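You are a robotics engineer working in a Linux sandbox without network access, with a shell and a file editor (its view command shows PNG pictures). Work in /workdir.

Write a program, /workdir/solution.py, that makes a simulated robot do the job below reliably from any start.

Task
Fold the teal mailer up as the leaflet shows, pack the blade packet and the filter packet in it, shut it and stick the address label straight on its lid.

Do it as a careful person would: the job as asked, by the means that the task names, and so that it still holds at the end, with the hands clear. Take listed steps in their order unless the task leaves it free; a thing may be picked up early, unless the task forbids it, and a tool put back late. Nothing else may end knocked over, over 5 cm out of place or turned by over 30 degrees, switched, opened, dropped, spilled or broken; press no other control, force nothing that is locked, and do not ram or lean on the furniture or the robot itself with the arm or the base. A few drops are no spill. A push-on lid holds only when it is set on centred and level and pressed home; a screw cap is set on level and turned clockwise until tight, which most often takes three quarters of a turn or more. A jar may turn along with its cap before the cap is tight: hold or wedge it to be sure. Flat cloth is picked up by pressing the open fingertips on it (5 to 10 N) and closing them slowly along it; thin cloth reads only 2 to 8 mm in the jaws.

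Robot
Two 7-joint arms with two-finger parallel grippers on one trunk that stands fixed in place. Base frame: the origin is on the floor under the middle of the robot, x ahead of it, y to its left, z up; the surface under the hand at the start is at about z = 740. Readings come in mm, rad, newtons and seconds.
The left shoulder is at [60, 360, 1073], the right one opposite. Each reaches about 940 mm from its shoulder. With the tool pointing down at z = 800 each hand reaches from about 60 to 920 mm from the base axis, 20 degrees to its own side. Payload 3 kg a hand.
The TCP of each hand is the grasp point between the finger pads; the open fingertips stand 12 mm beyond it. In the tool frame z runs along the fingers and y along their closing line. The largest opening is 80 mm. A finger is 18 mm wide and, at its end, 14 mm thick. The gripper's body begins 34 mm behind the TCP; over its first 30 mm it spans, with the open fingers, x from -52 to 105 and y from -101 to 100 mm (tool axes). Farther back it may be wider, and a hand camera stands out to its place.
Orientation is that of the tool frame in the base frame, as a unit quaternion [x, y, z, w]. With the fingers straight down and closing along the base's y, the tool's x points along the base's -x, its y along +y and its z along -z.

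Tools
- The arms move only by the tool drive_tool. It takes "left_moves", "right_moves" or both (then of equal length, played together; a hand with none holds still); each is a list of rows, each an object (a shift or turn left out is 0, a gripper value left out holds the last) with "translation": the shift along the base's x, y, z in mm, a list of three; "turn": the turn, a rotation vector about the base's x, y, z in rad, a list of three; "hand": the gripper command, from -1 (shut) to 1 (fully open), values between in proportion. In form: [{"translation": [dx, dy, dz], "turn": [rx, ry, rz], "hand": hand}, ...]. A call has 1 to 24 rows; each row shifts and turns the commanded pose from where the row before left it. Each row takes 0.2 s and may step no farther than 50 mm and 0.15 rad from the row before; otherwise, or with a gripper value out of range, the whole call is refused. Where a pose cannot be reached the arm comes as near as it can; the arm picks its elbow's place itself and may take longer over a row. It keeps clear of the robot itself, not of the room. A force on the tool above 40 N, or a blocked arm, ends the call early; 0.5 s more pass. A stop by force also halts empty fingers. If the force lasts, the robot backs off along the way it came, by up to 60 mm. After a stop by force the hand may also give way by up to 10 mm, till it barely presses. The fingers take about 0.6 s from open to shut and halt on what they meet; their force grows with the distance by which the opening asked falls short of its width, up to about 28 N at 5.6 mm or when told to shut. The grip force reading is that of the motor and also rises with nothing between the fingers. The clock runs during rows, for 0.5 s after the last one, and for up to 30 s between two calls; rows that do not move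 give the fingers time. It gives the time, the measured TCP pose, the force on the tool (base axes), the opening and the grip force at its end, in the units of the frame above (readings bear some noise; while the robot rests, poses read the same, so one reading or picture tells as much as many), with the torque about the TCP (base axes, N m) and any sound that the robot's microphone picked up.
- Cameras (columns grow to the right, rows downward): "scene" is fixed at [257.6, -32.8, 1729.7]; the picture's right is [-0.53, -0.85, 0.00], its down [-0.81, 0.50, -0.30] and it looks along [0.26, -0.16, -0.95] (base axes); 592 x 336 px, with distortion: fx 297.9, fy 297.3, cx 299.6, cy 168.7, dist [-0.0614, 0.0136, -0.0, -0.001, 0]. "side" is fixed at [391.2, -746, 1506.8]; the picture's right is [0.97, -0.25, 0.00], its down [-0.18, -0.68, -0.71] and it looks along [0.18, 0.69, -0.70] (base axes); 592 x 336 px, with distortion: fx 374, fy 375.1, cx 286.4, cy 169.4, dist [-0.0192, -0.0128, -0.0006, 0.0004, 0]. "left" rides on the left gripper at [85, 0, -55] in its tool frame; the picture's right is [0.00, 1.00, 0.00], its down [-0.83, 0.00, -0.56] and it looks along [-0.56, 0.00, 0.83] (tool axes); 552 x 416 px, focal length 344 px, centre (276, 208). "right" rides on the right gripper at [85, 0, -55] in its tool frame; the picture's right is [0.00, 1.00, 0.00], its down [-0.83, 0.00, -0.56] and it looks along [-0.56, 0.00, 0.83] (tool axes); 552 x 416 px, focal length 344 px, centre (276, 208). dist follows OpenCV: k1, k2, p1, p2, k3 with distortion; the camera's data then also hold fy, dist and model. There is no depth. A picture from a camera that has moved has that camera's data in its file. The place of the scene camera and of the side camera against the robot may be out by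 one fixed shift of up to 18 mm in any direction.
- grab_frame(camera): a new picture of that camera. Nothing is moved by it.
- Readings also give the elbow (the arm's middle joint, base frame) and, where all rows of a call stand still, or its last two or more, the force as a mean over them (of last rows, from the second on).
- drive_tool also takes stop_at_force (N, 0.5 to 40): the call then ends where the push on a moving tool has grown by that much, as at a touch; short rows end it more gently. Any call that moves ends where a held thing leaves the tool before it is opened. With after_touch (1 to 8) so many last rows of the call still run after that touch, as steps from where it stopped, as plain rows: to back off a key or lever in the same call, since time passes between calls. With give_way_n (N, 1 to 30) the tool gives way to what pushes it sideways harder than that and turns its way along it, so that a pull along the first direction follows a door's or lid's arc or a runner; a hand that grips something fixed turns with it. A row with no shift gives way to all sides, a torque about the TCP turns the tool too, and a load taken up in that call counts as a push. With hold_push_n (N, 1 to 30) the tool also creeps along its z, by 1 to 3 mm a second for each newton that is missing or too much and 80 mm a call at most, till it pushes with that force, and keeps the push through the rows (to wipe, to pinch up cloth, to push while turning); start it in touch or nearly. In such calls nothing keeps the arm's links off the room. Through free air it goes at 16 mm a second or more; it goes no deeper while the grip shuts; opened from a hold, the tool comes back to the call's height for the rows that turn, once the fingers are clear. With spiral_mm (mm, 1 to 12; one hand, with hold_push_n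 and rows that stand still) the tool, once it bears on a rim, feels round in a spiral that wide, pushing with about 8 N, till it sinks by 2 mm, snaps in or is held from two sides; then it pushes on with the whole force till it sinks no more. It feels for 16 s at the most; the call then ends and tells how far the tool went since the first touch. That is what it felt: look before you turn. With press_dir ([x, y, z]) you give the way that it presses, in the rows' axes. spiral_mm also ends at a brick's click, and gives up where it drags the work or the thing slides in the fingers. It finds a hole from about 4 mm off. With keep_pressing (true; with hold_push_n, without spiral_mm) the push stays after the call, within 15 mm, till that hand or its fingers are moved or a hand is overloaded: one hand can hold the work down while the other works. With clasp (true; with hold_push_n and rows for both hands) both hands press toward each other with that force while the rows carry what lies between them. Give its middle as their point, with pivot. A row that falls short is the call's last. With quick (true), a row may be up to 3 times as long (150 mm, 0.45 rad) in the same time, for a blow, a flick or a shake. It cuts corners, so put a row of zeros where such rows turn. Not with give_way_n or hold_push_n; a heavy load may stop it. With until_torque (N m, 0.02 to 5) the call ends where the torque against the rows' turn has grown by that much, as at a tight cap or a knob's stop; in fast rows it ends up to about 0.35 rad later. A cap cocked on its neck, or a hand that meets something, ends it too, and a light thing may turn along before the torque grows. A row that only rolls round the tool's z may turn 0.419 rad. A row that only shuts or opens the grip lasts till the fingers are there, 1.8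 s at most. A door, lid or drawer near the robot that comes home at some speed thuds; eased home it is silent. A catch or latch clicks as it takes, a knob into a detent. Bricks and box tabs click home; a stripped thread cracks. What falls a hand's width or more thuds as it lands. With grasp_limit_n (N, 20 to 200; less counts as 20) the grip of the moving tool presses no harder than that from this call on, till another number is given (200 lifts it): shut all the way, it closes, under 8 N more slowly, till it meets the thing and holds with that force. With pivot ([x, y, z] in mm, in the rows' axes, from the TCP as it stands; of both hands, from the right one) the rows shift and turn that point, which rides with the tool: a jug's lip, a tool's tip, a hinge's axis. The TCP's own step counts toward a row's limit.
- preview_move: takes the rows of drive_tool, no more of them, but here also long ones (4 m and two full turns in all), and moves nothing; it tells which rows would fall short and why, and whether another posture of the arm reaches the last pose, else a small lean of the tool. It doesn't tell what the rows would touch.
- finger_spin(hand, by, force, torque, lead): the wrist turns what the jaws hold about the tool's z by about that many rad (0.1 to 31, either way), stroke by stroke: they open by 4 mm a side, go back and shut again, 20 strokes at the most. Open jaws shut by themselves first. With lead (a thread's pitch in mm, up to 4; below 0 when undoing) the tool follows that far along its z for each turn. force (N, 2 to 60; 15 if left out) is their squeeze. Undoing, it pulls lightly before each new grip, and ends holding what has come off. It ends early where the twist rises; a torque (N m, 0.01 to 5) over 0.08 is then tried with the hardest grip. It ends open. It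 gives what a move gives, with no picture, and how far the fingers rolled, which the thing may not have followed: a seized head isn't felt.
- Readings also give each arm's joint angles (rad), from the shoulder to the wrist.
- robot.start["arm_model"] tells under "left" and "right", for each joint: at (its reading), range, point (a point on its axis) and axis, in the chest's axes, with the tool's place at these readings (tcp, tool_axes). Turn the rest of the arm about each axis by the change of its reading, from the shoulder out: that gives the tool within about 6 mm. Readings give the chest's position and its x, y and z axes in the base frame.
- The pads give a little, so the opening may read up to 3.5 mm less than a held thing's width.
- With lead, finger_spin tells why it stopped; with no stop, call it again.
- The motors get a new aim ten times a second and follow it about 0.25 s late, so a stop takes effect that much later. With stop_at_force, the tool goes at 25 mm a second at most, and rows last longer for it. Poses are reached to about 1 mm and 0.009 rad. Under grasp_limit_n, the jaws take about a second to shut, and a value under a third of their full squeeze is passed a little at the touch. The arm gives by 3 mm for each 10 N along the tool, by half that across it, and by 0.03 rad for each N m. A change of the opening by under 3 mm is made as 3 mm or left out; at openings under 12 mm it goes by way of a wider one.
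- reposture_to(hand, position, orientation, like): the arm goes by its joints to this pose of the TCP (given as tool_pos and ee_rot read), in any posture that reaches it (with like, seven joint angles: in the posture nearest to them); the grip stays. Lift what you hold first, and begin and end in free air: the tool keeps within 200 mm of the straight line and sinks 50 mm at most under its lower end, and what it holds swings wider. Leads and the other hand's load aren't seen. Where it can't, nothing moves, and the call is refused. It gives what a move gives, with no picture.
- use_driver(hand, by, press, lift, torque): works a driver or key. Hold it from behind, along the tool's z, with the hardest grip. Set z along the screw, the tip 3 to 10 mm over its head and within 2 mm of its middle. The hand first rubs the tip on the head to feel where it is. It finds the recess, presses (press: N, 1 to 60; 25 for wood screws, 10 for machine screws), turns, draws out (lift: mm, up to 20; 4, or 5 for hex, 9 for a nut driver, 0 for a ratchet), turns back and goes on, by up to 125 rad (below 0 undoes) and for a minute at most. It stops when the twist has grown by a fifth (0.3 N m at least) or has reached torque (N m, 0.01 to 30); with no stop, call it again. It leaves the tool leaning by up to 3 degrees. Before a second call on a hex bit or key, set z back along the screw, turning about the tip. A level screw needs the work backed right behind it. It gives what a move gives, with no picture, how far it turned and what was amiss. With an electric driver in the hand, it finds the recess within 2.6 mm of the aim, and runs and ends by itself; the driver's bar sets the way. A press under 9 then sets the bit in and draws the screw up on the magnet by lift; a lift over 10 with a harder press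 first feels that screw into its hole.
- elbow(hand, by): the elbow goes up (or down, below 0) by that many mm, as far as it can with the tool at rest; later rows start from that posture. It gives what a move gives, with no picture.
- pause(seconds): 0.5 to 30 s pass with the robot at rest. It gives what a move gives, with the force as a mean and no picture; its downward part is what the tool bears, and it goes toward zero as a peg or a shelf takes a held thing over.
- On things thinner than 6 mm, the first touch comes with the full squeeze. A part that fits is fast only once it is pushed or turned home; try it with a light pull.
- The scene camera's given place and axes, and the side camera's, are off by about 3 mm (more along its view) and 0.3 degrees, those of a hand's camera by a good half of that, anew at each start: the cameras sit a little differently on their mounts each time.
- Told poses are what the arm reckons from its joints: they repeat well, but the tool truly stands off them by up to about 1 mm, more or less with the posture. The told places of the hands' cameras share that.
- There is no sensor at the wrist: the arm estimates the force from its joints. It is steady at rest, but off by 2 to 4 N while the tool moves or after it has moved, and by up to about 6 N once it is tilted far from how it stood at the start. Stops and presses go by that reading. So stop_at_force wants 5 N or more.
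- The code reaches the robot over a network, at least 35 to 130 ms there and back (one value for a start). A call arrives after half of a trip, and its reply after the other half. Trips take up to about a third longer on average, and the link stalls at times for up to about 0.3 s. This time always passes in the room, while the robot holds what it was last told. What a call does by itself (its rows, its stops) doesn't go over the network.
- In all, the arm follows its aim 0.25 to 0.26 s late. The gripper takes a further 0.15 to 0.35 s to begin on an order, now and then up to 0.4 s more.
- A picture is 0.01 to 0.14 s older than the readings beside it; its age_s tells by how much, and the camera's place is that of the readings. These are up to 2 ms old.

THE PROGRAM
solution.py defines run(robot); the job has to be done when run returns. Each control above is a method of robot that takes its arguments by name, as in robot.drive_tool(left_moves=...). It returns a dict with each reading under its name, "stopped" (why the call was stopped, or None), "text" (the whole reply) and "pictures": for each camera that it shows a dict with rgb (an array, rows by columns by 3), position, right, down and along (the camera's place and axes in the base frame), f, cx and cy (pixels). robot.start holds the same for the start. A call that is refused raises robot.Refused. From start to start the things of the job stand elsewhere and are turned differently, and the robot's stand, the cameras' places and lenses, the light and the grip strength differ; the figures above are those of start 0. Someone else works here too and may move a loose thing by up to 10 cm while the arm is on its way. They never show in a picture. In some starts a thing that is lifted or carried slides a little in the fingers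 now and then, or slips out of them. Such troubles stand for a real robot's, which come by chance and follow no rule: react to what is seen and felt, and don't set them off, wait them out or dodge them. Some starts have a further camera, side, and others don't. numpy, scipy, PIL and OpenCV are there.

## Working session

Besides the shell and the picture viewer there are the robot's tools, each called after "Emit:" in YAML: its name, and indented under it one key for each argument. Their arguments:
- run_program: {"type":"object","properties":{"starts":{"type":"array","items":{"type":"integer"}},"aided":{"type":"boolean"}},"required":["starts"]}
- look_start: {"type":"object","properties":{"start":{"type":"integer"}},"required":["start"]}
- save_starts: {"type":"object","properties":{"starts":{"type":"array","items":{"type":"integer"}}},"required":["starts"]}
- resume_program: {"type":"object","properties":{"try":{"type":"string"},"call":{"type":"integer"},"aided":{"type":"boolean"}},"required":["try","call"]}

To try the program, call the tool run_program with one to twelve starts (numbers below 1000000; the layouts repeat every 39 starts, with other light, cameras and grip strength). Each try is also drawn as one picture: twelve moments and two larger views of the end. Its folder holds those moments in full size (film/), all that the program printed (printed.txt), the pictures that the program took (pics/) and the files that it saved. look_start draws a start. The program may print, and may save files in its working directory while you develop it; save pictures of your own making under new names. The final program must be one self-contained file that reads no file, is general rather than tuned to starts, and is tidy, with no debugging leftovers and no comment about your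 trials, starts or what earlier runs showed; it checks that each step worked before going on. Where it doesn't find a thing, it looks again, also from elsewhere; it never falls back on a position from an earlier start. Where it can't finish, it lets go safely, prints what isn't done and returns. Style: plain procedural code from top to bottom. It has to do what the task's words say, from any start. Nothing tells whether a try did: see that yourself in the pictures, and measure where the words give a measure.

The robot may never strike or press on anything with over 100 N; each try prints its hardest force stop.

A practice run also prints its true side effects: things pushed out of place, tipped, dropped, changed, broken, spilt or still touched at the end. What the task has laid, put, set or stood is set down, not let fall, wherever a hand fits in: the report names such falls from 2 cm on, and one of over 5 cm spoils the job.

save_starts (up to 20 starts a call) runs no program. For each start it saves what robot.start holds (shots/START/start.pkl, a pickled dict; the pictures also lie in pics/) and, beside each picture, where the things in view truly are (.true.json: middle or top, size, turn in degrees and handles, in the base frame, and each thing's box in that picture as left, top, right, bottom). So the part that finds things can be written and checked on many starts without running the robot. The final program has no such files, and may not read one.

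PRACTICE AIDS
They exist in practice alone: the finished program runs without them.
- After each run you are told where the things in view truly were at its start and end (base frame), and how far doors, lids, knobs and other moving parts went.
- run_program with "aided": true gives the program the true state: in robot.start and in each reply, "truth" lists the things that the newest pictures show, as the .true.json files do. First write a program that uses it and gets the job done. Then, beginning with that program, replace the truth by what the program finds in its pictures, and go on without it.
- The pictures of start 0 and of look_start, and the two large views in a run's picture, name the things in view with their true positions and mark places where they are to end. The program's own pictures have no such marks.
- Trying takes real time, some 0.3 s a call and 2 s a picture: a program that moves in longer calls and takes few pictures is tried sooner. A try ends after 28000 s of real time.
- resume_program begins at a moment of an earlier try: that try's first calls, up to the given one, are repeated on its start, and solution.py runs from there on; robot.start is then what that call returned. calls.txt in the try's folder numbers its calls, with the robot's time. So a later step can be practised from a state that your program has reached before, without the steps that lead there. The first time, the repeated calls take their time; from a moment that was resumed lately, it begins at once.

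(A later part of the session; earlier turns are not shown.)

```bash
cd /workdir; cat src/a_base.py
```

```text
"""Fold the teal mailer, pack the two packets in it, shut it and stick the address label on its lid.

Lengths are in mm and angles in degrees. The steps are written in a work frame that lies on the table under
the thing at hand. For the mailer, u runs along the middle of its base and v towards its lid; s is +1 or -1
for the side at +u or -u. A pose on the table is (x, y, yaw) in the robot's base frame.
"""
import cv2
import numpy as np
from scipy.spatial.distance import cdist
from scipy.spatial.transform import Rotation as Rot

TABLE = 740.0
STAND = 165.0  # x of the front of the robot's own stand, whose top is level with the table
HANDS = ('left', 'right')
OTHER = {'left': 'right', 'right': 'left'}
OUTWARD = {'left': 1, 'right': -1}
FINGERTIP = np.array([0.0, 0.0, 12.0])
CAMERA_PLACE = np.array([85.0, 0.0, -55.0])
CARD = 3.0
PACKETS = {'blade': (110, 34), 'filter': (62, 42)}

# Arm postures (joint angles, alike for both arms) that leave room for the other arm.
SURVEYING = [-0.3, 0.0, 0.5, 2.0, 1.0, 0.8, 1.2]
LOOKING = [-0.6, 0.0, 0.9, 2.2, 0.1, 0.9, -1.3]
CAGING = [-0.4, 0.7, 0.7, 2.0, -0.6, 0.7, -0.8]
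NUDGING = [0.2, 0.9, 0.3, 1.5, -0.9, 1.0, -0.6]
UNDER_EDGE = [1.0, 0.5, -0.2, 2.2, -1.7, 0.4, -0.6]
HOLDING_FAR = [0.2, 1.1, 0.4, 1.2, 0.0, 1.5, 0.5]
TURNING = [0.3, 0.2, 0.3, 2.3, 0.5, 0.5, 1.7]
TURNING_FAR = [1.9, 1.0, -1.4, 2.0, 1.1, 1.2, 1.6]
HOOKING = [-0.4, 0.3, 0.5, 2.3, 0.7, 0.6, 1.1]
PINCHING_TUCK = [-0.6, 0.5, 1.0, 2.4, -0.3, 0.4, -1.0]
LIFTING_TUCK = [-0.8, 0.7, 1.3, 2.4, -1.2, 0.3, 0.0]
HOLDING_BASE = [-0.6, 0.7, 1.1, 2.0, -0.8, 1.0, -2.3]
PINCHING_WALL = [-0.7, 0.6, 1.1, 2.1, -0.2, 0.7, -1.3]
PINCHING_EAR = [-0.7, 0.3, 0.9, 2.4, 0.0, 0.5, -1.2]
ROLLING = [-0.8, 1.0, 1.0, 2.2, -0.6, 0.4, -2.6]
BEHIND_LID = [-0.1, 0.7, 0.8, 2.3, -2.2, 0.8, 0.8]
OVER_FEEDER = [0.0, 0.3, 0.0, 2.0, 0.0, 0.9, 0.3]
PRESSING_LABEL = [0.3, 0.9, 0.3, 1.3, 0.1, 1.4, -2.6]
# Skews of the right hand at the label's end, each with its posture, best first.
LABEL_GRIPS = [(-30, [0.1, 0.4, 0.1, 2.3, -2.1, 0.6, 0.9]), (-45, [0.6, 0.4, -0.6, 2.3, -2.1, 0.6, 0.9]),
               (15, [-1.0, 0.7, 1.0, 2.3, -1.2, -0.3, -0.7]), (-15, [-1.2, 0.7, 1.0, 2.3, 1.8, 0.2, -0.7]),
               (-15, [0.5, -0.9, -1.6, 2.9, -2.5, 0.1, -0.7])]

S = {}


class Trouble(Exception):
    """A step did not go as planned."""


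# ---------------------------------------------------------------- shapes

def vec(*values):
    return np.array(values, float)


def unit(v):
    return np.asarray(v, float) / np.linalg.norm(v)


def about(axis, degrees):
    return Rot.from_rotvec(np.radians(degrees) * np.asarray(axis, float))


def about_u(degrees):
    return about((1, 0, 0), degrees)


def about_z(degrees):
    return about((0, 0, 1), degrees)


def wrap(degrees, period=360):
    return (degrees + period / 2) % period - period / 2


def rectangle(u0, u1, v0, v1):
    return [(u0, v0), (u1, v0), (u1, v1), (u0, v1)]


def placed(pose, points):
    return about_z(pose[2]).apply(np.c_[points, np.zeros(len(points))])[:, :2] + pose[:2]


def mailer_panels():
    """Each panel of the flat blank: its parent, a point of its crease, the crease's axis and its outline."""
    tuck = [(72, 216.6), (72, 247), (69.5, 257), (62.5, 264.8), (52, 267.7)]
    notch = [(10.5, -110.3), (7.4, -102.9), (0, -99.8), (-7.4, -102.9), (-10.5, -110.3)]
    panels = {
        'base': (None, None, None, rectangle(-88.2, 88.2, -54, 54)),
        'front': ('base', (0, -54), (-1, 0), [(-85.5, -110.3), (-85.5, -54), (85.5, -54), (85.5, -110.3)] + notch),
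        'back': ('base', (0, 54), (1, 0), rectangle(-85.5, 85.5, 54, 112)),
        'lid': ('back', (0, 112), (1, 0), rectangle(-77.3, 77.3, 112, 216.6)),
        'tuck': ('lid', (0, 216.6), (1, 0), tuck + [(-u, v) for u, v in tuck[::-1]])}
    ear = [(85, 56.5), (132, 57), (135, 60), (135, 93), (110, 107), (85, 108.7)]
    wing = [(77, 115), (87, 116.7), (100.3, 125.3), (113.7, 139), (126, 158.7), (126, 192), (77, 208.7)]
    for s in (1, -1):
        for name, parent, crease, outline in (
                ('front ear', 'front', 85, [(u, -v) for u, v in ear]),
                ('back ear', 'back', 85, ear),
                ('outer', 'base', 88.2, rectangle(88.2, 147, -54.5, 54.5)),
                ('top', ('outer', s), 146.3, rectangle(146.3, 153.1, -51, 51)),
                ('inner', ('top', s), 153.1, [(153.1, -51), (208.8, -47.5), (208.8, 47.5), (153.1, 51)]),
                ('wing', 'lid', 77, wing)):
            panels[name, s] = (parent, (s * crease, 0), (0, -s), [(s * u, v) for u, v in outline])
    return panels


PANELS = mailer_panels()
FOLDS = [name for name in PANELS if name != 'base']


def panel_frames(folds):
    """The rotation matrix and shift that take each panel's flat (u, v, 0) to its place under these folds."""
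    frames = {}
    for name, (parent, crease, axis, _) in PANELS.items():
        if parent is None:
            frames[name] = (np.eye(3), vec(0, 0, CARD / 2))
            continue
        R, t = frames[parent]
        fold = cv2.Rodrigues(np.radians(folds.get(name, 0)) * vec(*axis, 0))[0]
        point = vec(*crease, 0)
        frames[name] = (R @ fold, t + R @ (point - fold @ point))
    return frames


def on_panel(name, folds, spot, off=0):
    R, t = panel_frames(folds)[name]
    return t + R @ vec(*spot, off)


def finger_points(gap=0):
    """Points on the skin of the two fingers, from the middle of their tips, in tool axes."""
    points = []
    for back in np.arange(0, 37, 1.5):
        taper = max(0, back - 18)
        points += [(x * (9 + taper / 9), y * (14 + taper * 2 / 3 + gap / 2), -back)
                   for x in np.linspace(-1, 1, 7) for y in np.linspace(-1, 1, 9) if abs(x) == 1 or abs(y) == 1]
    return np.array(points)


def touching(name, folds, spot, R, gap=0):
    """Where the shut fingertips stand when they just touch a panel's outer face over this spot."""
    Rp, tp = panel_frames(folds)[name]
    skin = R.apply(finger_points()) @ Rp + vec(*spot, 0)
    outline = np.array(PANELS[name][3], np.float32)
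    over = [cv2.pointPolygonTest(outline, (float(u), float(v)), False) >= 0 for u, v, _ in skin]
    return tp + Rp @ vec(*spot, -(CARD / 2 + gap + skin[over, 2].max()))


# ---------------------------------------------------------------- work frame and tool poses

def use_frame(pose):
    S['origin'], S['axes'] = vec(pose[0], pose[1], TABLE), about_z(pose[2])


def to_base(p):
    return S['origin'] + S['axes'].apply(p)


def to_frame(p):
    return S['axes'].inv().apply(p - S['origin'])


def side(hand):
    """The sign of u on this hand's side."""
    return OUTWARD[hand] * (1 if S['axes'].apply([1, 0, 0])[1] > 0 else -1)


def pointing(along, camera):
    """The tool's orientation from the direction of its fingers and the rough direction of its camera."""
    z = unit(along)
    x = unit(camera - z * np.dot(camera, z))
    return Rot.from_matrix(np.c_[x, np.cross(z, x), z])


def tool(camera, lean=0, towards=0, s=1):
    """A tool that points down with its camera at one azimuth and leans towards another; s = -1 mirrors it."""
    if s < 0:
        camera, towards = 180 - camera, 180 - towards
    upright = pointing((0, 0, -1), about_z(camera).apply([1, 0, 0]))
    return about(about_z(towards).apply([0, 1, 0]), lean) * upright


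def at(p, R, gap=None):
    """The waypoint that puts the fingertips at p of the work frame, with that opening."""
    R = S['axes'] * R
    return to_base(p) - R.apply(FINGERTIP), R, gap


def tip(hand):
    p, R = S['aim'][hand]
    return to_frame(p + R.apply(FINGERTIP))


def attitude(hand):
    return S['axes'].inv() * S['aim'][hand][1]


def shifted(hand, step=(0, 0, 0), gap=None):
    return at(tip(hand) + step, attitude(hand), gap)


def swung(hand, pivot, turn):
    return at(vec(*pivot) + turn.apply(tip(hand) - pivot), turn * attitude(hand))


def raised(height):
    return vec(0, 0, height)


# ---------------------------------------------------------------- motion

def call(control, **arguments):
    try:
        S['reply'] = getattr(S['robot'], control)(**arguments)
    except S['robot'].Refused as refusal:
        raise Trouble(f'{control} was refused: {refusal}')
    S['clicks'] += S['reply']['text'].partition('heard:')[2].count('click')
    return S['reply']


def reading(hand, name):
    return np.array(S['reply'][f'{hand}_{name}'], float)


def take_aim(hands):
    """Let the next rows start from where the hands are."""
    for hand in hands:
        S['aim'][hand] = (reading(hand, 'tool_pos'), Rot.from_quat(reading(hand, 'ee_rot')))


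def rows_for(ways, step, turn):
    """Cut the hands' waypoints into rows, so that the hands pass their waypoints together."""
    rows = {hand: [] for hand in ways}
    poses = {hand: S['aim'][hand] for hand in ways}
    for i in range(max(map(len, ways.values()))):
        legs = {}
        for hand, way in ways.items():
            (p0, R0), (p1, R1, gap) = poses[hand], way[min(i, len(way) - 1)]
            legs[hand], poses[hand] = (p1 - p0, (R1 * R0.inv()).as_rotvec(), gap), (p1, R1)
        n = int(max(max(np.linalg.norm(dp) / step, np.linalg.norm(dr) / turn) for dp, dr, _ in legs.values())) + 1
        for hand, (dp, dr, gap) in legs.items():
            row = {'translation': (dp / n).tolist(), 'turn': (dr / n).tolist()}
            if gap is not None:
                row['hand'] = float(np.clip(gap / 40 - 1, -1, 1))
            rows[hand] += [row] * n
    return rows, poses


def move(ways, step=40, turn=0.13, rest=0, **options):
    """Move each hand of `ways` through its waypoint or list of waypoints, and rest for some rows."""
    ways = {hand: way if isinstance(way, list) else [way] for hand, way in ways.items()}
    rows, ends = rows_for(ways, step, turn)
    rows = {f'{hand}_moves': own + [{}] * rest for hand, own in rows.items()}
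    for first in range(0, max(map(len, rows.values())), 24):
        reply = call('drive_tool', **{key: own[first:first + 24] for key, own in rows.items()}, **options)
        if reply['stopped'] or 'out of reach' in reply['text']:
            take_aim(HANDS)
            raise Trouble(reply['stopped'] or 'a pose was out of reach')
    S['aim'].update(ends)
    for hand in ways:
        if 'hold_push_n' in options:
            S['pressing'].add(hand)
            take_aim([hand])
        elif hand in S['pressing'] and np.linalg.norm(reading(hand, 'ft_force')) < 6:
            S['pressing'].discard(hand)
            take_aim([hand])


def move_pressing(ways, newtons, **options):
    move(ways, hold_push_n=newtons, press_dir=[0, 0, -1], **options)


def press(hand, newtons, rows=4, keep=False):
    move_pressing({hand: shifted(hand)}, newtons, rest=rows - 1, keep_pressing=keep)


def grip(hand, gap, rows=3, **options):
    move({hand: shifted(hand, gap=gap)}, rest=rows, **options)


def dwell(seconds):
    call('pause', seconds=seconds)


def rise(hands, height=200):
    low = {hand: shifted(hand, raised(height - tip(hand)[2])) for hand in hands if tip(hand)[2] < height - 20}
    if low:
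        move(low, step=48)


def repose(hand, waypoint, posture):
    rise([hand])
    reply = call('reposture_to', hand=hand, position=waypoint[0].tolist(),
                 orientation=waypoint[1].as_quat().tolist(), like=posture)
    take_aim([hand])
    if reply['stopped']:
        raise Trouble(reply['stopped'])


def arrive(hand, p, R, gap, posture, out=60):
    """Come to p from high up and a little outside it, with the arm in the given posture."""
    repose(hand, at(vec(p[0] + side(hand) * out, p[1], max(200, p[2])), R), posture)
    move({hand: at(p, R, gap)}, step=48)


def let_go(hand, gap=40):
    grip(hand, gap)
    S['holding'].discard(hand)
    move({hand: shifted(hand, attitude(hand).apply([0, 0, -80]))})


def pinch(hand, p, R, posture, gap=44, out=60):
    """Come along the fingers and shut them on a panel at p."""
    arrive(hand, p + R.apply([0, 0, -85]), R, gap, posture, out)
    move({hand: at(p, R)}, step=20)
    grip(hand, 0, 4)
    check_card(hand)


def check_card(hand):
    if not 0.8 < reading(hand, 'finger_gap') < 6:
        raise Trouble('the card is not between the fingers')
    S['holding'].add(hand)


def hold_down(hand, spot, R, gap, newtons, posture):
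    """Press the fingertips on flat card and keep them pressing."""
    p = vec(*spot, CARD - R.apply(finger_points(gap))[:, 2].min())
    arrive(hand, p + raised(90), R, gap, posture)
    move({hand: at(p + raised(22), R)}, step=25)
    move({hand: at(p + raised(2), R)}, step=4)
    press(hand, newtons, 6, keep=True)


def withdraw():
    """Open both hands a little and take them up, clear of the work."""
    take_aim(HANDS)
    for hand in sorted(HANDS, key=lambda hand: -tip(hand)[2]):
        try:
            if tip(hand)[2] < 180:
                gap = reading(hand, 'finger_gap')
                let_go(hand, max(30, gap + 8) if hand in S['holding'] else gap)
                rise([hand])
        except Trouble as trouble:
            print('While backing off:', trouble)
```

```bash
cd /workdir; cat src/a_fit.py
```

```text
# ---------------------------------------------------------------- fitting shapes to pictures
# A shape is a function of its parameters (x, y, yaw, ...) and of a view that gives flat polygons in the base
# frame. It is fitted to views that carry a 'clue' image: +1 where the colour is the thing's, -1 where it is not.

def project(view, points):
    d = points - view['position']
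    flat = np.stack([d @ view['right'], d @ view['down']], -1) / np.maximum(d @ view['along'], 1)[..., None]
    return flat * view['f'] + (view['cx'] - 0.5, view['cy'] - 0.5)


def sample(image, pixels):
    pixels = pixels.astype(np.float32)
    return cv2.remap(image, pixels[..., 0], pixels[..., 1], cv2.INTER_LINEAR)


def filled(size, outlines):
    mask = np.zeros(size[:2], np.uint8)
    for outline in outlines:
        cv2.fillPoly(mask, [np.round(np.clip(outline, -9000, 9000) * 16).astype(np.int32)], 1, shift=4)
    return mask


def past_fingers(view):
    """1 where a hand's camera sees past its own fingers, else 0."""
    camera = {**view, 'position': CAMERA_PLACE, 'right': vec(0, 1, 0), 'down': vec(-0.83, 0, -0.56),
              'along': vec(-0.56, 0, 0.83)}
    rings = [[(x, view['gap'] / 2 + y, z) for x in (-wide, wide) for y in (-3, thick)]
             for z, wide, thick in ((13, 9, 15), (-6, 11, 17), (-34, 13, 30))]
    pieces = [project(camera, np.array(rings[i] + rings[i + 1]) * (1, s, 1)) for i in (0, 1) for s in (1, -1)]
    return 1.0 - filled(view['rgb'].shape, [cv2.convexHull(piece.astype(np.float32)) for piece in pieces])


def across_view(view, shift):
    return shift[0] * view['right'] + shift[1] * view['down']


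def remounted(view):
    """The view set right for its camera's mount, whose error is taken as half a shift and half a turn."""
    half = S['mount'][view['hand']] / 2
    cx, cy = (view['cx'], view['cy']) + half * view['f'] / 450
    return {**view, 'position': view['position'] - across_view(view, half), 'cx': cx, 'cy': cy}


def with_clues(views, colour):
    """The views with the clue image that this test of colour gives."""
    marked = []
    for view in views:
        smooth = cv2.GaussianBlur(view['rgb'].astype(np.float32), (0, 0), 0.6)
        clue = np.clip(colour(*(smooth * S['balance'][view['hand']]).transpose(2, 0, 1)), -1, 1)
        seen = past_fingers(view).astype(np.float32)
        marked.append({**remounted(view), 'seen': seen, 'clue': clue.astype(np.float32) * seen})
    return marked


def plan(image, view, xs, ys, height):
    """An image laid out on a level grid at this height over the table; rows go along y."""
    x, y = np.meshgrid(xs, ys)
    return sample(image, project(view, np.dstack([x, y, np.full(x.shape, TABLE + height)])))


def search(shape, guess, views, reach, yaws, height, cell=3):
    """The pose within reach of the guess at which the shape best covers the clues, with none just round it."""
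    radius = np.ceil(np.linalg.norm(np.vstack(shape(guess, views[0]))[:, :2] - guess[:2], axis=1).max() / cell + 12)
    steps = np.arange(-radius - reach // cell, radius + reach // cell + 1) * cell
    plans = [plan(view['clue'], view, guess[0] + steps, guess[1] + steps, height) for view in views]
    best = (-np.inf, guess)
    for yaw in yaws:
        turned, total = vec(*guess[:2], yaw, *guess[3:]), 0
        for view, clues in zip(views, plans):
            eye = view['position']
            cast = [eye + (p - eye) * (eye[2] - TABLE - height) / (eye[2] - p[:, 2:]) for p in shape(turned, view)]
            inside = filled([int(2 * radius + 1)] * 2, [(p[:, :2] - guess[:2]) / cell + radius for p in cast])
            pattern = 1.5 * inside - 0.5 * cv2.dilate(inside, np.ones((7, 7), np.uint8))
            total += cv2.matchTemplate(clues, pattern.astype(np.float32), cv2.TM_CCORR)
        _, score, _, place = cv2.minMaxLoc(total)
        if score > best[0]:
            best = (score, vec(*(guess[:2] + (vec(*place) - reach // cell) * cell), *turned[2:]))
    return best[1]


def cover(shape, values, views):
    """The sum of the clues that the shape covers."""
    masks = [filled(view['clue'].shape, [project(view, p) for p in shape(values, view)]) for view in views]
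    return sum(cv2.mean(view['clue'], mask)[0] * cv2.countNonZero(mask) for view, mask in zip(views, masks))


def rim_points(polygons, view):
    """Points on the rim of the polygons as a view shows them: their shares of the corners, and outward normals."""
    outlines = [project(view, p) for p in polygons]
    pixels, starts = np.vstack(outlines), np.cumsum([0] + [len(p) for p in polygons])
    following = np.concatenate([np.roll(np.arange(a, b), -1) for a, b in zip(starts, starts[1:])])
    sense = np.repeat([np.sign(cv2.contourArea(o.astype(np.float32), True)) for o in outlines], np.diff(starts))
    runs = pixels[following] - pixels
    lengths = np.linalg.norm(runs, axis=1) + 1e-6
    counts = np.ceil(np.minimum(lengths, 600) / 4).astype(int)
    edge, share = np.repeat(np.arange(len(runs)), counts), np.concatenate([(np.arange(n) + 0.5) / n for n in counts])
    corners = np.eye(len(pixels))
    shares = corners[edge] * (1 - share[:, None]) + corners[following[edge]] * share[:, None]
    normals = (runs[:, ::-1] * (1, -1) * (sense / lengths)[:, None])[edge]
    free = view['seen'] * (1 - filled(view['seen'].shape, outlines))
    on_rim = sample(free, (shares @ pixels + 2 * normals)[None])[0] > 0.6
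    return shares[on_rim], normals[on_rim]


def edge_steps(view, spots, normals, reach):
    """How far out along its normal the clue drops most sharply at each spot, and how sharply (0 to 1)."""
    offsets = np.arange(-reach - 2, reach + 2.1, 0.5)
    probes = spots[:, None] + offsets[:, None] * normals[:, None]
    drop = cv2.filter2D(sample(view['clue'], probes), -1, vec(1, 1, 1, 1, 0, -2, -2, 0, 0)[None] / 8)
    drop = np.maximum(drop * (sample(view['seen'], probes).min(1) > 0.99)[:, None], 0)[:, 4:-4]
    offsets = offsets[4:-4]
    peak = offsets[(drop * (1 - 0.3 * np.abs(offsets) / reach)).argmax(1)]
    near = drop ** 3 * (np.abs(offsets - peak[:, None]) <= 1.5) + 1e-9
    return near @ offsets / near.sum(1), drop.max(1)


def refine(shape, values, spread, views, reaches=(10, 7, 5, 3, 2, 2)):
    """Pull the shape's rim onto the edge of the clues, each value within about its spread of where it was.

    Gives the values and the share of the rim that has found such an edge."""
    start, spread = values, vec(*spread, 0.7)
    for reach in reaches:
        rows, misses, weights = [], [], []
        for view in views:
            shares, normals = rim_points(shape(values, view), view)
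            if len(shares) == 0:
                continue
            spots, *nudged = [shares @ project(view, np.vstack(shape(values + nudge, view)))
                              for nudge in np.eye(len(values) + 1, len(values), -1) * 0.1]
            miss, sharpness = edge_steps(view, spots, normals, reach)
            rows += list(np.c_[((nudged - spots) * normals).sum(2).T / 0.1, np.ones(len(spots))])
            misses += list(miss)
            weights += list(sharpness ** 2)
        if len(rows) < 12:
            return values, 0
        rows, misses, step = np.array(rows), np.array(misses), np.zeros(len(spread))
        for scale in (reach, reach / 2, reach / 3):
            trusted = rows.T * weights / (1 + ((misses - rows @ step) / scale) ** 2) / 2
            step = np.linalg.solve(trusted @ rows + np.diag(spread ** -2),
                                   trusted @ misses + vec(*(start - values), 0) / spread ** 2)
        values = values + step[:-1]
    return values, np.mean((np.array(weights) > 0.15) & (np.abs(misses - rows @ step) < 1.5))


# ---------------------------------------------------------------- the things' shapes and colours

def teal(r, g, b):
    level = np.maximum(g, b)
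    return (np.minimum(g, b) - r - 0.22 * level) / (0.22 * level + 5)


def neutral(r, g, b):
    return np.minimum((b - 0.81 * r) / (0.09 * r + 2), (r - 0.8 * g) / (0.1 * g + 2))


def label_white(r, g, b):
    paper = cv2.morphologyEx(np.minimum(r, b), cv2.MORPH_CLOSE, np.ones((5, 5), np.uint8))
    return np.minimum(neutral(r, g, b), (paper - 105) / 40)


def white_or_green(r, g, b):
    return np.maximum(np.minimum(neutral(r, g, b), (g - 30) / 20), (g - 1.2 * np.maximum(r, b)) / (0.15 * g + 5))


def orange(r, g, b):
    return np.minimum((0.68 * r - g) / (0.16 * r + 4), (g - 0.24 * r) / (0.08 * r + 2))


def dark(r, g, b):
    return np.minimum((85 - np.maximum(r, g)) / 25, neutral(r + 2, g + 2, b + 2))


def wood(r, g, b):
    return np.minimum.reduce([(0.83 * r - b) / 8, (b - 0.42 * r) / 8, (g - 0.72 * r) / 8, (1.03 * r - g) / 8])


def block(length, width, foot, top):
    """The shape of a box at a pose; with no height, it is a sheet."""
    def shape(pose, view):
        outline = placed(pose, rectangle(-length / 2, length / 2, -width / 2, width / 2))
        low, high = (np.c_[outline, np.full(4, TABLE + z)] for z in (foot, top))
        return [high] + [np.array([high[i - 1], high[i], low[i], low[i - 1]]) for i in range(4 * (top > foot))]
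    return shape


def fit_block(shape, colour, guess, views, reach, turn):
    """The pose of a block within this reach and turn of the guess, from the view that shows it best, or None."""
    fits = []
    for view in with_clues(views, colour):
        top = shape(guess, view)[0][0, 2] - TABLE
        pose = search(shape, guess, [view], reach, guess[2] + np.arange(-turn, turn + 1, 6), top, 2)
        pose, match = refine(shape, pose, [20, 20, 20], [view], (6, 4, 3, 2))
        area = cv2.countNonZero(filled(view['clue'].shape, [project(view, p) for p in shape(pose, view)]))
        filling = cover(shape, pose, [view]) / max(area, 500)
        fits.append((match * (filling > 0.2), pose))
    match, pose = max(fits, key=lambda fit: fit[0])
    S['match'] = match
    return pose if match > 0.55 else None


def packet_shape(name):
    return block(*PACKETS[name], 0, 17)


def mailer_shape(values, view):
    """The face of each panel that is turned to the camera; the values are the pose and then the folds."""
    turn, faces = about_z(values[2]).as_matrix(), []
    for name, (R, t) in panel_frames(dict(zip(FOLDS, values[3:]))).items():
        R, t = turn @ R, turn @ t + (values[0], values[1], TABLE)
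        lift = R[:, 2] * CARD / 2 * np.clip((view['position'] - t) @ R[:, 2] / 10, -1, 1)
        faces.append(t + lift + np.array(PANELS[name][3]) @ R[:, :2].T)
    return faces


def swings():
    """The ways in which the mailer's panels may have moved: which folds go together, and the first one's range."""
    ways = [({'back': 1, 'lid': -1}, 0, 92), ({'front': 1}, 0, 112), ({'lid': 1}, -96, 93), ({'tuck': 1}, 0, 125)]
    for s in (1, -1):
        ways += [({('outer', s): 1, ('top', s): 1, ('inner', s): 1}, 0, 91), ({('outer', s): 1}, 0, 91),
                 ({('inner', s): 1}, 0, 91), ({('wing', s): 1}, 0, 110),
                 ({('front ear', s): 1}, -42, 110), ({('back ear', s): 1}, -12, 110)]
    return ways


def locked(folds, s):
    outer, top, inner = (folds[name, s] for name in ('outer', 'top', 'inner'))
    return outer > 80 and outer + top + inner > 250


def cut_edge_clue(name, values, views):
    """How well the top of an ear or a wing lies along a line of brown cut card."""
    if name[0] not in ('front ear', 'back ear', 'wing'):
        return 0
    R, t = panel_frames(dict(zip(FOLDS, values[3:])))[name]
    top = np.vstack([np.linspace(*PANELS[name][3][i:i + 2], 12) for i in (3, 4)])
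    points = about_z(values[2]).apply(t + top @ R[:, :2].T) + (values[0], values[1], TABLE)
    return 8 * sum(sample(view['lines'], project(view, points)[None]).sum() for view in views)


def best_folds(values, views, moving):
    """Try each swing of the moving panels through its range, and take it where that fits clearly better."""
    for way, low, high in swings():
        first = next(iter(way))
        if set(way) <= set(moving):
            changes = np.r_[0, np.arange(low, high, 4) - values[3 + FOLDS.index(first)]]
            trials = values + changes[:, None] * vec(0, 0, 0, *[way.get(name, 0) for name in FOLDS])
            scores = [cover(mailer_shape, trial, views) + cut_edge_clue(first, trial, views) for trial in trials]
            values = trials[np.argmax(scores - np.minimum(np.abs(changes) * 10, 120))]
    return values


def leeway(values):
    """How far the pose and each fold may be from these values; flat and locked panels have little."""
    folds = dict(zip(FOLDS, values[3:]))
    tight = {name for name in FOLDS if abs(folds[name]) < 5}
    for s in (1, -1):
        tight |= {('wing', s)}
        if locked(folds, s):
            tight |= {'front', 'back'} | {(name, s) for name in ('front ear', 'back ear', 'outer', 'top', 'inner')}
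    return [20, 20, 10] + [1.5 if name in tight else 7 for name in FOLDS]


def fit_mailer(pose, folds, hoped, views, reach, turn):
    """The mailer's pose and folds in these views, or None if it is not within this reach and turn of the pose."""
    views = with_clues(views, teal)
    for view in views:
        view['lines'] = -cv2.erode(view['clue'], np.ones((3, 3), np.uint8))
    fits = []
    for guess in [folds | hoped] + [folds] * bool(hoped):
        values = vec(*pose, *[guess[name] for name in FOLDS])
        values = search(mailer_shape, values, views, reach, pose[2] + np.arange(-turn, turn + 1, 5), 10)
        for _ in range(2 * bool(hoped)):
            values, _ = refine(mailer_shape, values, leeway(values), views, (6, 4, 2))
            values = best_folds(values, views, hoped)
        values, match = refine(mailer_shape, values, leeway(values), views)
        score = cover(mailer_shape, values, views) + sum(cut_edge_clue(name, values, views) for name in hoped)
        fits.append((score - 150 * len(fits), match, values))
    _, match, values = max(fits, key=lambda fit: fit[0])
    S['match'] = match
    if match > 0.45:
        return vec(*values[:2], wrap(values[2])), dict(zip(FOLDS, values[3:]))
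```

```bash
cd /workdir; cat src/b_vision.py
```

```text
# ---------------------------------------------------------------- reading the pictures

def balance_colours(views):
    """Scale each camera's colours so that the table has the same hue in all pictures."""
    for hand in HANDS:
        r, g, b = np.vstack([plan(view['rgb'], view, np.arange(480, 660, 6), np.arange(-450, 450, 6), 0).reshape(-1, 3)
                             for view in views if view['hand'] == hand]).T.astype(float)
        table = (r > 70) & (r < 250) & (b < 0.93 * r) & (g > 0.7 * r) & (g < 1.05 * r)
        if not table.any():
            raise Trouble('the table is not to be seen')
        red, blue = np.median([r[table] / g[table], b[table] / g[table]], axis=1)
        S['balance'][hand] = np.float32([1.11 / red, 1, 0.78 / blue])


def read_blank(views):
    """Find the flat blank, and from its place in the several views how each camera sits on its mount."""
    def shape(values, view):
        shift = across_view(view, values[3:].reshape(2, 2)[HANDS.index(view['hand'])])
        return [face + shift for face in mailer_shape(np.r_[values[:3], np.zeros(len(FOLDS))], view)]

    S['mount'] = dict.fromkeys(HANDS, vec(0, 0))
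    views = with_clues(views, teal)
    values = search(shape, vec(580, -20, 0, 0, 0, 0, 0), views, 260, np.arange(-180, 180, 5), CARD, 5)
    values, match = refine(shape, values, [20, 20, 10, 2, 2, 2, 2], views)
    S['match'] = match
    if match < 0.6:
        raise Trouble('the flat blank is not to be seen')
    S['pose']['mailer'], S['mount'] = values[:3], dict(zip(HANDS, values[3:].reshape(2, 2)))


def read_edge(views):
    """The table's front edge is the last line along y, coming from the floor, at which the colour jumps."""
    xs, ys, jumps = np.arange(STAND + 40, 540, 0.5), np.arange(-420, 480, 4), []
    for view in with_clues(views, teal):
        bare = cv2.erode(view['seen'] * (view['clue'] < 0), np.ones((9, 9), np.uint8))
        colours = plan(np.log(view['rgb'] + np.float32(20)), view, xs, ys, 0)
        jump = np.abs(colours[:, 6:] - colours[:, :-6]).sum(2)
        jumps.append(np.where(plan(bare, view, xs[3:-3], ys, 0) > 0.99, jump, np.nan))
    jumps, xs = np.ma.median(np.ma.masked_invalid(np.vstack(jumps)), axis=0).filled(0), xs[3:-3]
    if jumps.max() < 0.25:
        raise Trouble("the table's edge is not to be seen")
    jumps *= np.abs(xs - xs[jumps >= 0.25][-1]) < 7
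    S['edge'] = np.average(xs, weights=np.maximum(jumps - jumps.max() / 2, 0))


def read_label(views, guess, reach):
    """Find the dark feeder, and the label that sticks out of it towards the robot."""
    feeder = search(block(120, 118, 0, 75), guess, with_clues(views, dark), reach, np.arange(-132, -47, 12), 40, 4)
    label = fit_block(block(50, 75, 75, 75), label_white, vec(feeder[0] - 40, feeder[1], -90), views, 60, 60)
    if label is None:
        raise Trouble('the label is not to be seen')
    S['pose']['label'], S['pose']['feeder'] = label, vec(*placed(label, [(0, 45)])[0], label[2])


def read_packet(name, views, guess, reach):
    pose = fit_block(packet_shape(name), white_or_green if name == 'blade' else orange, guess, views, reach, 90)
    if pose is None:
        raise Trouble(f'the {name} packet is not to be seen')
    S['pose'][name] = pose


def read_clutter(view):
    """Points (x, y, height) on whatever else is on the left of the table: thin things are low, thick ones tall."""
    view, = with_clues([view], wood)
    ours = mailer_shape(np.r_[S['pose']['mailer'], np.zeros(len(FOLDS))], view)
    ours += [face for name in PACKETS for face in packet_shape(name)(S['pose'][name], view)]
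    ours = cv2.dilate(filled(view['clue'].shape, [project(view, face) for face in ours]), np.ones((13, 13), np.uint8))
    xs, ys = np.arange(S['edge'] + 8, S['edge'] + 520, 2), np.arange(-100, 640, 2)
    other = plan(np.float32((view['clue'] <= 0) > ours), view, xs, ys, 0) > 0.4
    tall = cv2.morphologyEx(np.uint8(other), cv2.MORPH_OPEN, np.ones((13, 13), np.uint8)) > 0
    x, y = np.meshgrid(xs, ys)
    unseen = plan(view['seen'], view, xs, ys, 0) == 0
    at_back = (x > S['edge'] + 410) & (tall | unseen) | (x > S['edge'] + 495)
    heights = cv2.dilate(np.select([at_back, tall, other], [300, 70, 13]).astype(np.float32), np.ones((3, 3), np.uint8))
    S['clutter'] = np.dstack([x, y, heights])[::3, ::3][heights[::3, ::3] > 0]


def read_mailer(views, reach, turn):
    fit = fit_mailer(S['pose']['mailer'], S['folds'], S['hoped'], views, reach, turn)
    if fit is None:
        raise Trouble('the mailer is not to be seen')
    S['pose']['mailer'], S['hoped'] = fit[0], {}
    S['folds'].update(fit[1])


# ---------------------------------------------------------------- looking

def photograph(hand):
    picture = S['robot'].grab_frame(camera=hand)['pictures'][hand]
    return {**picture, 'hand': hand, 'gap': float(reading(hand, 'finger_gap'))}


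def stand_by(hand, x, y, out=240):
    """Take a hand up to its own side of this place, with its camera looking at it."""
    R = tool(OUTWARD[hand] * 90)
    repose(hand, (vec(np.clip(x, 430, 600), y + OUTWARD[hand] * out, TABLE + 322), R), LOOKING)


def views_from_both_sides(x, y):
    rise(HANDS)
    for hand in HANDS:
        stand_by(hand, x, y)
    move({hand: shifted(hand, gap=80) for hand in HANDS}, rest=3)
    S['views'] = [photograph(hand) for hand in HANDS]
    return S['views']


def view_from_above(hand, x, y):
    use_frame((0, 0, 0))
    R = tool(-OUTWARD[hand] * 90, 34, OUTWARD[hand] * 90)
    repose(hand, at(vec(x, y, 440) + R.apply(FINGERTIP - CAMERA_PLACE), R), SURVEYING)
    grip(hand, 80)
    return photograph(hand)


def from_any(places, attempt):
    """Make an attempt at seeing something from each of these places, until one succeeds."""
    for place in places[:-1]:
        try:
            return attempt(place)
        except Trouble as trouble:
            print(f'Looking from elsewhere: {trouble}')
    return attempt(places[-1])


def survey(x):
    left, right = (view_from_above(hand, x, OUTWARD[hand] * 370) for hand in HANDS)
    views = [left, right] + views_from_both_sides(x - 60, 0)
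    balance_colours(views)
    read_blank(views)
    read_edge(views)
    read_label([right], vec(S['edge'] + 280, -350, -90), 180)
    for name in PACKETS:
        read_packet(name, [left, views[2]], vec(S['edge'] + 240, 240, 0), 220)
    read_clutter(left)


def look():
    """Photograph the mailer from both sides and bring its pose and folds up to date."""
    def attempt(place):
        x, y, reach, turn = place
        read_mailer(views_from_both_sides(x, y), reach, turn)

    use_frame(S['pose']['mailer'])
    x, y, _ = to_base((0, 45 if (S['folds'] | S['hoped'])['lid'] < 45 else 0, 0))
    half_turn = 85 if S['folds']['lid'] > 60 else 180
    from_any([(x, y, 120, 40), (x + 30, y, 200, half_turn), (S['edge'] + 190, S['lane'], 300, half_turn)], attempt)
    use_frame(S['pose']['mailer'])


def look_for_packet(name):
    """Find a packet in the last look at the mailer, or else from above."""
    def attempt(place):
        views = S['views'] if place is None else [view_from_above('left', *place)]
        read_packet(name, views, S['pose'][name], 60 if place is None else 330)

    x = min(S['edge'] + 220, 640)
    from_any([None, (x, S['lane'] + 200), (x - 70, S['lane'] + 130), (x, S['lane'] + 300)], attempt)


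def check_still_there():
    before = S['pose']['mailer']
    read_mailer([photograph(hand) for hand in HANDS], 120, 30)
    moved, S['pose']['mailer'] = S['pose']['mailer'] - before, before
    if np.linalg.norm(moved[:2]) > 9 or abs(wrap(moved[2])) > 4:
        raise Trouble('the mailer has been moved')


def look_at_label():
    def attempt(step):
        x, y, _ = S['pose']['feeder']
        use_frame((0, 0, 0))
        repose('right', at(vec(x - 90, y, 210) + step, tool(180)), OVER_FEEDER)
        grip('right', 80)
        read_label([photograph('right')], S['pose']['feeder'], 130)

    from_any([(0, 0, 0), (-30, 60, 40), (20, -40, 80)], attempt)
    return S['pose']['label']


def label_in_sight(views, pose, height, reach):
    return fit_block(block(50, 75, height, height), label_white, pose, views, reach, 30)


# ---------------------------------------------------------------- room for the hand

def grid(u0, u1, v0, v1, z):
    u, v = np.meshgrid(np.linspace(u0, u1, int((u1 - u0) / 7) + 2), np.linspace(v0, v1, int((v1 - v0) / 7) + 2))
    return np.c_[u.ravel(), v.ravel(), np.full(u.size, z)]


def at_pose(pose, points):
    return np.c_[placed(pose, points[:, :2]), points[:, 2]]


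def packet_points(name, height):
    length, width = PACKETS[name]
    return grid(-length / 2, length / 2, -width / 2, width / 2, height)


def hand_points(gap):
    """Points on the underside of a hand, from the middle of its fingertips, in tool axes."""
    wrist = [(45 * np.cos(a), 45 * np.sin(a), -back) for a in np.arange(0, 6.2, 0.4) for back in (112, 170, 230)]
    return np.vstack([grid(-10, 10, gap / 2, gap / 2 + 14, 0), grid(-10, 10, -gap / 2 - 14, -gap / 2, 0),
                      grid(-10, 10, gap / 2 + 26, gap / 2 + 26, -34), grid(-10, 10, -gap / 2 - 26, -gap / 2 - 26, -34),
                      grid(-12, 12, -95, 95, -46), grid(-21, 21, -103, 103, -55), grid(-52, -24, -20, 20, -50),
                      grid(68, 106, -16, 16, -54), wrist])


def surroundings(name):
    """Points (x, y, height) on everything but this packet."""
    other, = set(PACKETS) - {name}
    card = []
    for panel, (R, t) in panel_frames(S['folds']).items():
        outline = np.float32(PANELS[panel][3])
        (u0, v0), (u1, v1) = outline.min(0), outline.max(0)
        card += [t + R @ p + raised(CARD / 2) for p in grid(u0, u1, v0, v1, 0)
                 if cv2.pointPolygonTest(outline, tuple(p[:2]), True) > -1]
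    return np.vstack([S['clutter'], at_pose(S['pose'][other], packet_points(other, 18)),
                      at_pose(S['pose']['mailer'], np.array(card))])


def clearance(points, things):
    """How far these points stay beside or above the things, up to 14 mm; height counts threefold."""
    low, high = points.min(0)[:2] - 14, points.max(0)[:2] + 14
    things = things[((things[:, :2] > low) & (things[:, :2] < high)).all(1)]
    gaps = np.maximum(cdist(points[:, :2], things[:, :2]) - 3, 3 * (points[:, 2:] - things[:, 2]))
    return gaps.min(initial=14)


def grips(name, plain):
    """Ways to take a packet: the fingertips' place on it, the tool's turn and lean, its opening, and a drawback."""
    packing_turn = 0 if name == 'blade' else 90
    turns = [packing_turn] if plain or name == 'blade' else [90, 0]
    shifts = [0] if plain or name == 'filter' else [0, 28, -28]
    leans = [(0, 0)] + [(13, towards) for towards in range(0, 360, 45) if not plain]
    return [{'spot': vec(shift, 0, 6 + lean / 6), 'turn': turn + flip, 'lean': (lean, towards),
             'width': PACKETS[name][turn == 0], 'gap': min(80, PACKETS[name][turn == 0] + spare),
             'drawback': abs(shift) / 14 + lean / 4 + (24 - spare) / 4}
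            for turn in turns for flip in (0, 180) for shift in shifts for lean, towards in leans for spare in (24, 14)]


def camera_azimuth(pose, grip):
    return (pose[2] + grip['turn'] + 45) % 360 - 45


def room_for(grip, pose, things):
    """The clearance of the left hand when it holds a packet at this pose; none where its wrist can't turn so far."""
    if not 20 < camera_azimuth(pose, grip) < 250:
        return -99
    hand = tool(grip['turn'], *grip['lean']).apply(hand_points(grip['gap'])) + grip['spot']
    return clearance(at_pose(pose, hand), things)


def best_grip(name, pose, things, plain):
    """The grip that leaves most room, and that room; a plain grip is one that also fits into the mailer."""
    rated = [(grip, room_for(grip, pose, things)) for grip in grips(name, plain)]
    return max(rated, key=lambda pair: pair[1] - pair[0]['drawback'] - abs(camera_azimuth(pose, pair[0]) - 135) / 200)


def free_spot(name, grip):
    """A pose beside the lane at which a packet can be set down with this grip and be taken up again for packing."""
    things, best = surroundings(name), (3, None)
    yaw = 180 if grip['turn'] in (0, 270) else 0
    xs = S['edge'] + np.arange(75, 300, 12)
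    for y in S['lane'] + np.arange(264, 420, 12):
        for x in xs if name == 'blade' else xs[::-1]:
            pose = vec(x, y, yaw)
            room = clearance(at_pose(pose, packet_points(name, 0)), things)
            if room > best[0]:
                room = min(room, room_for(grip, pose, things) + 4, best_grip(name, pose, things, True)[1] + 4)
                best = max(best, (room, pose), key=lambda pair: pair[0])
    if best[1] is None:
        raise Trouble(f'there is no room for the {name} packet')
    return best[1]
```

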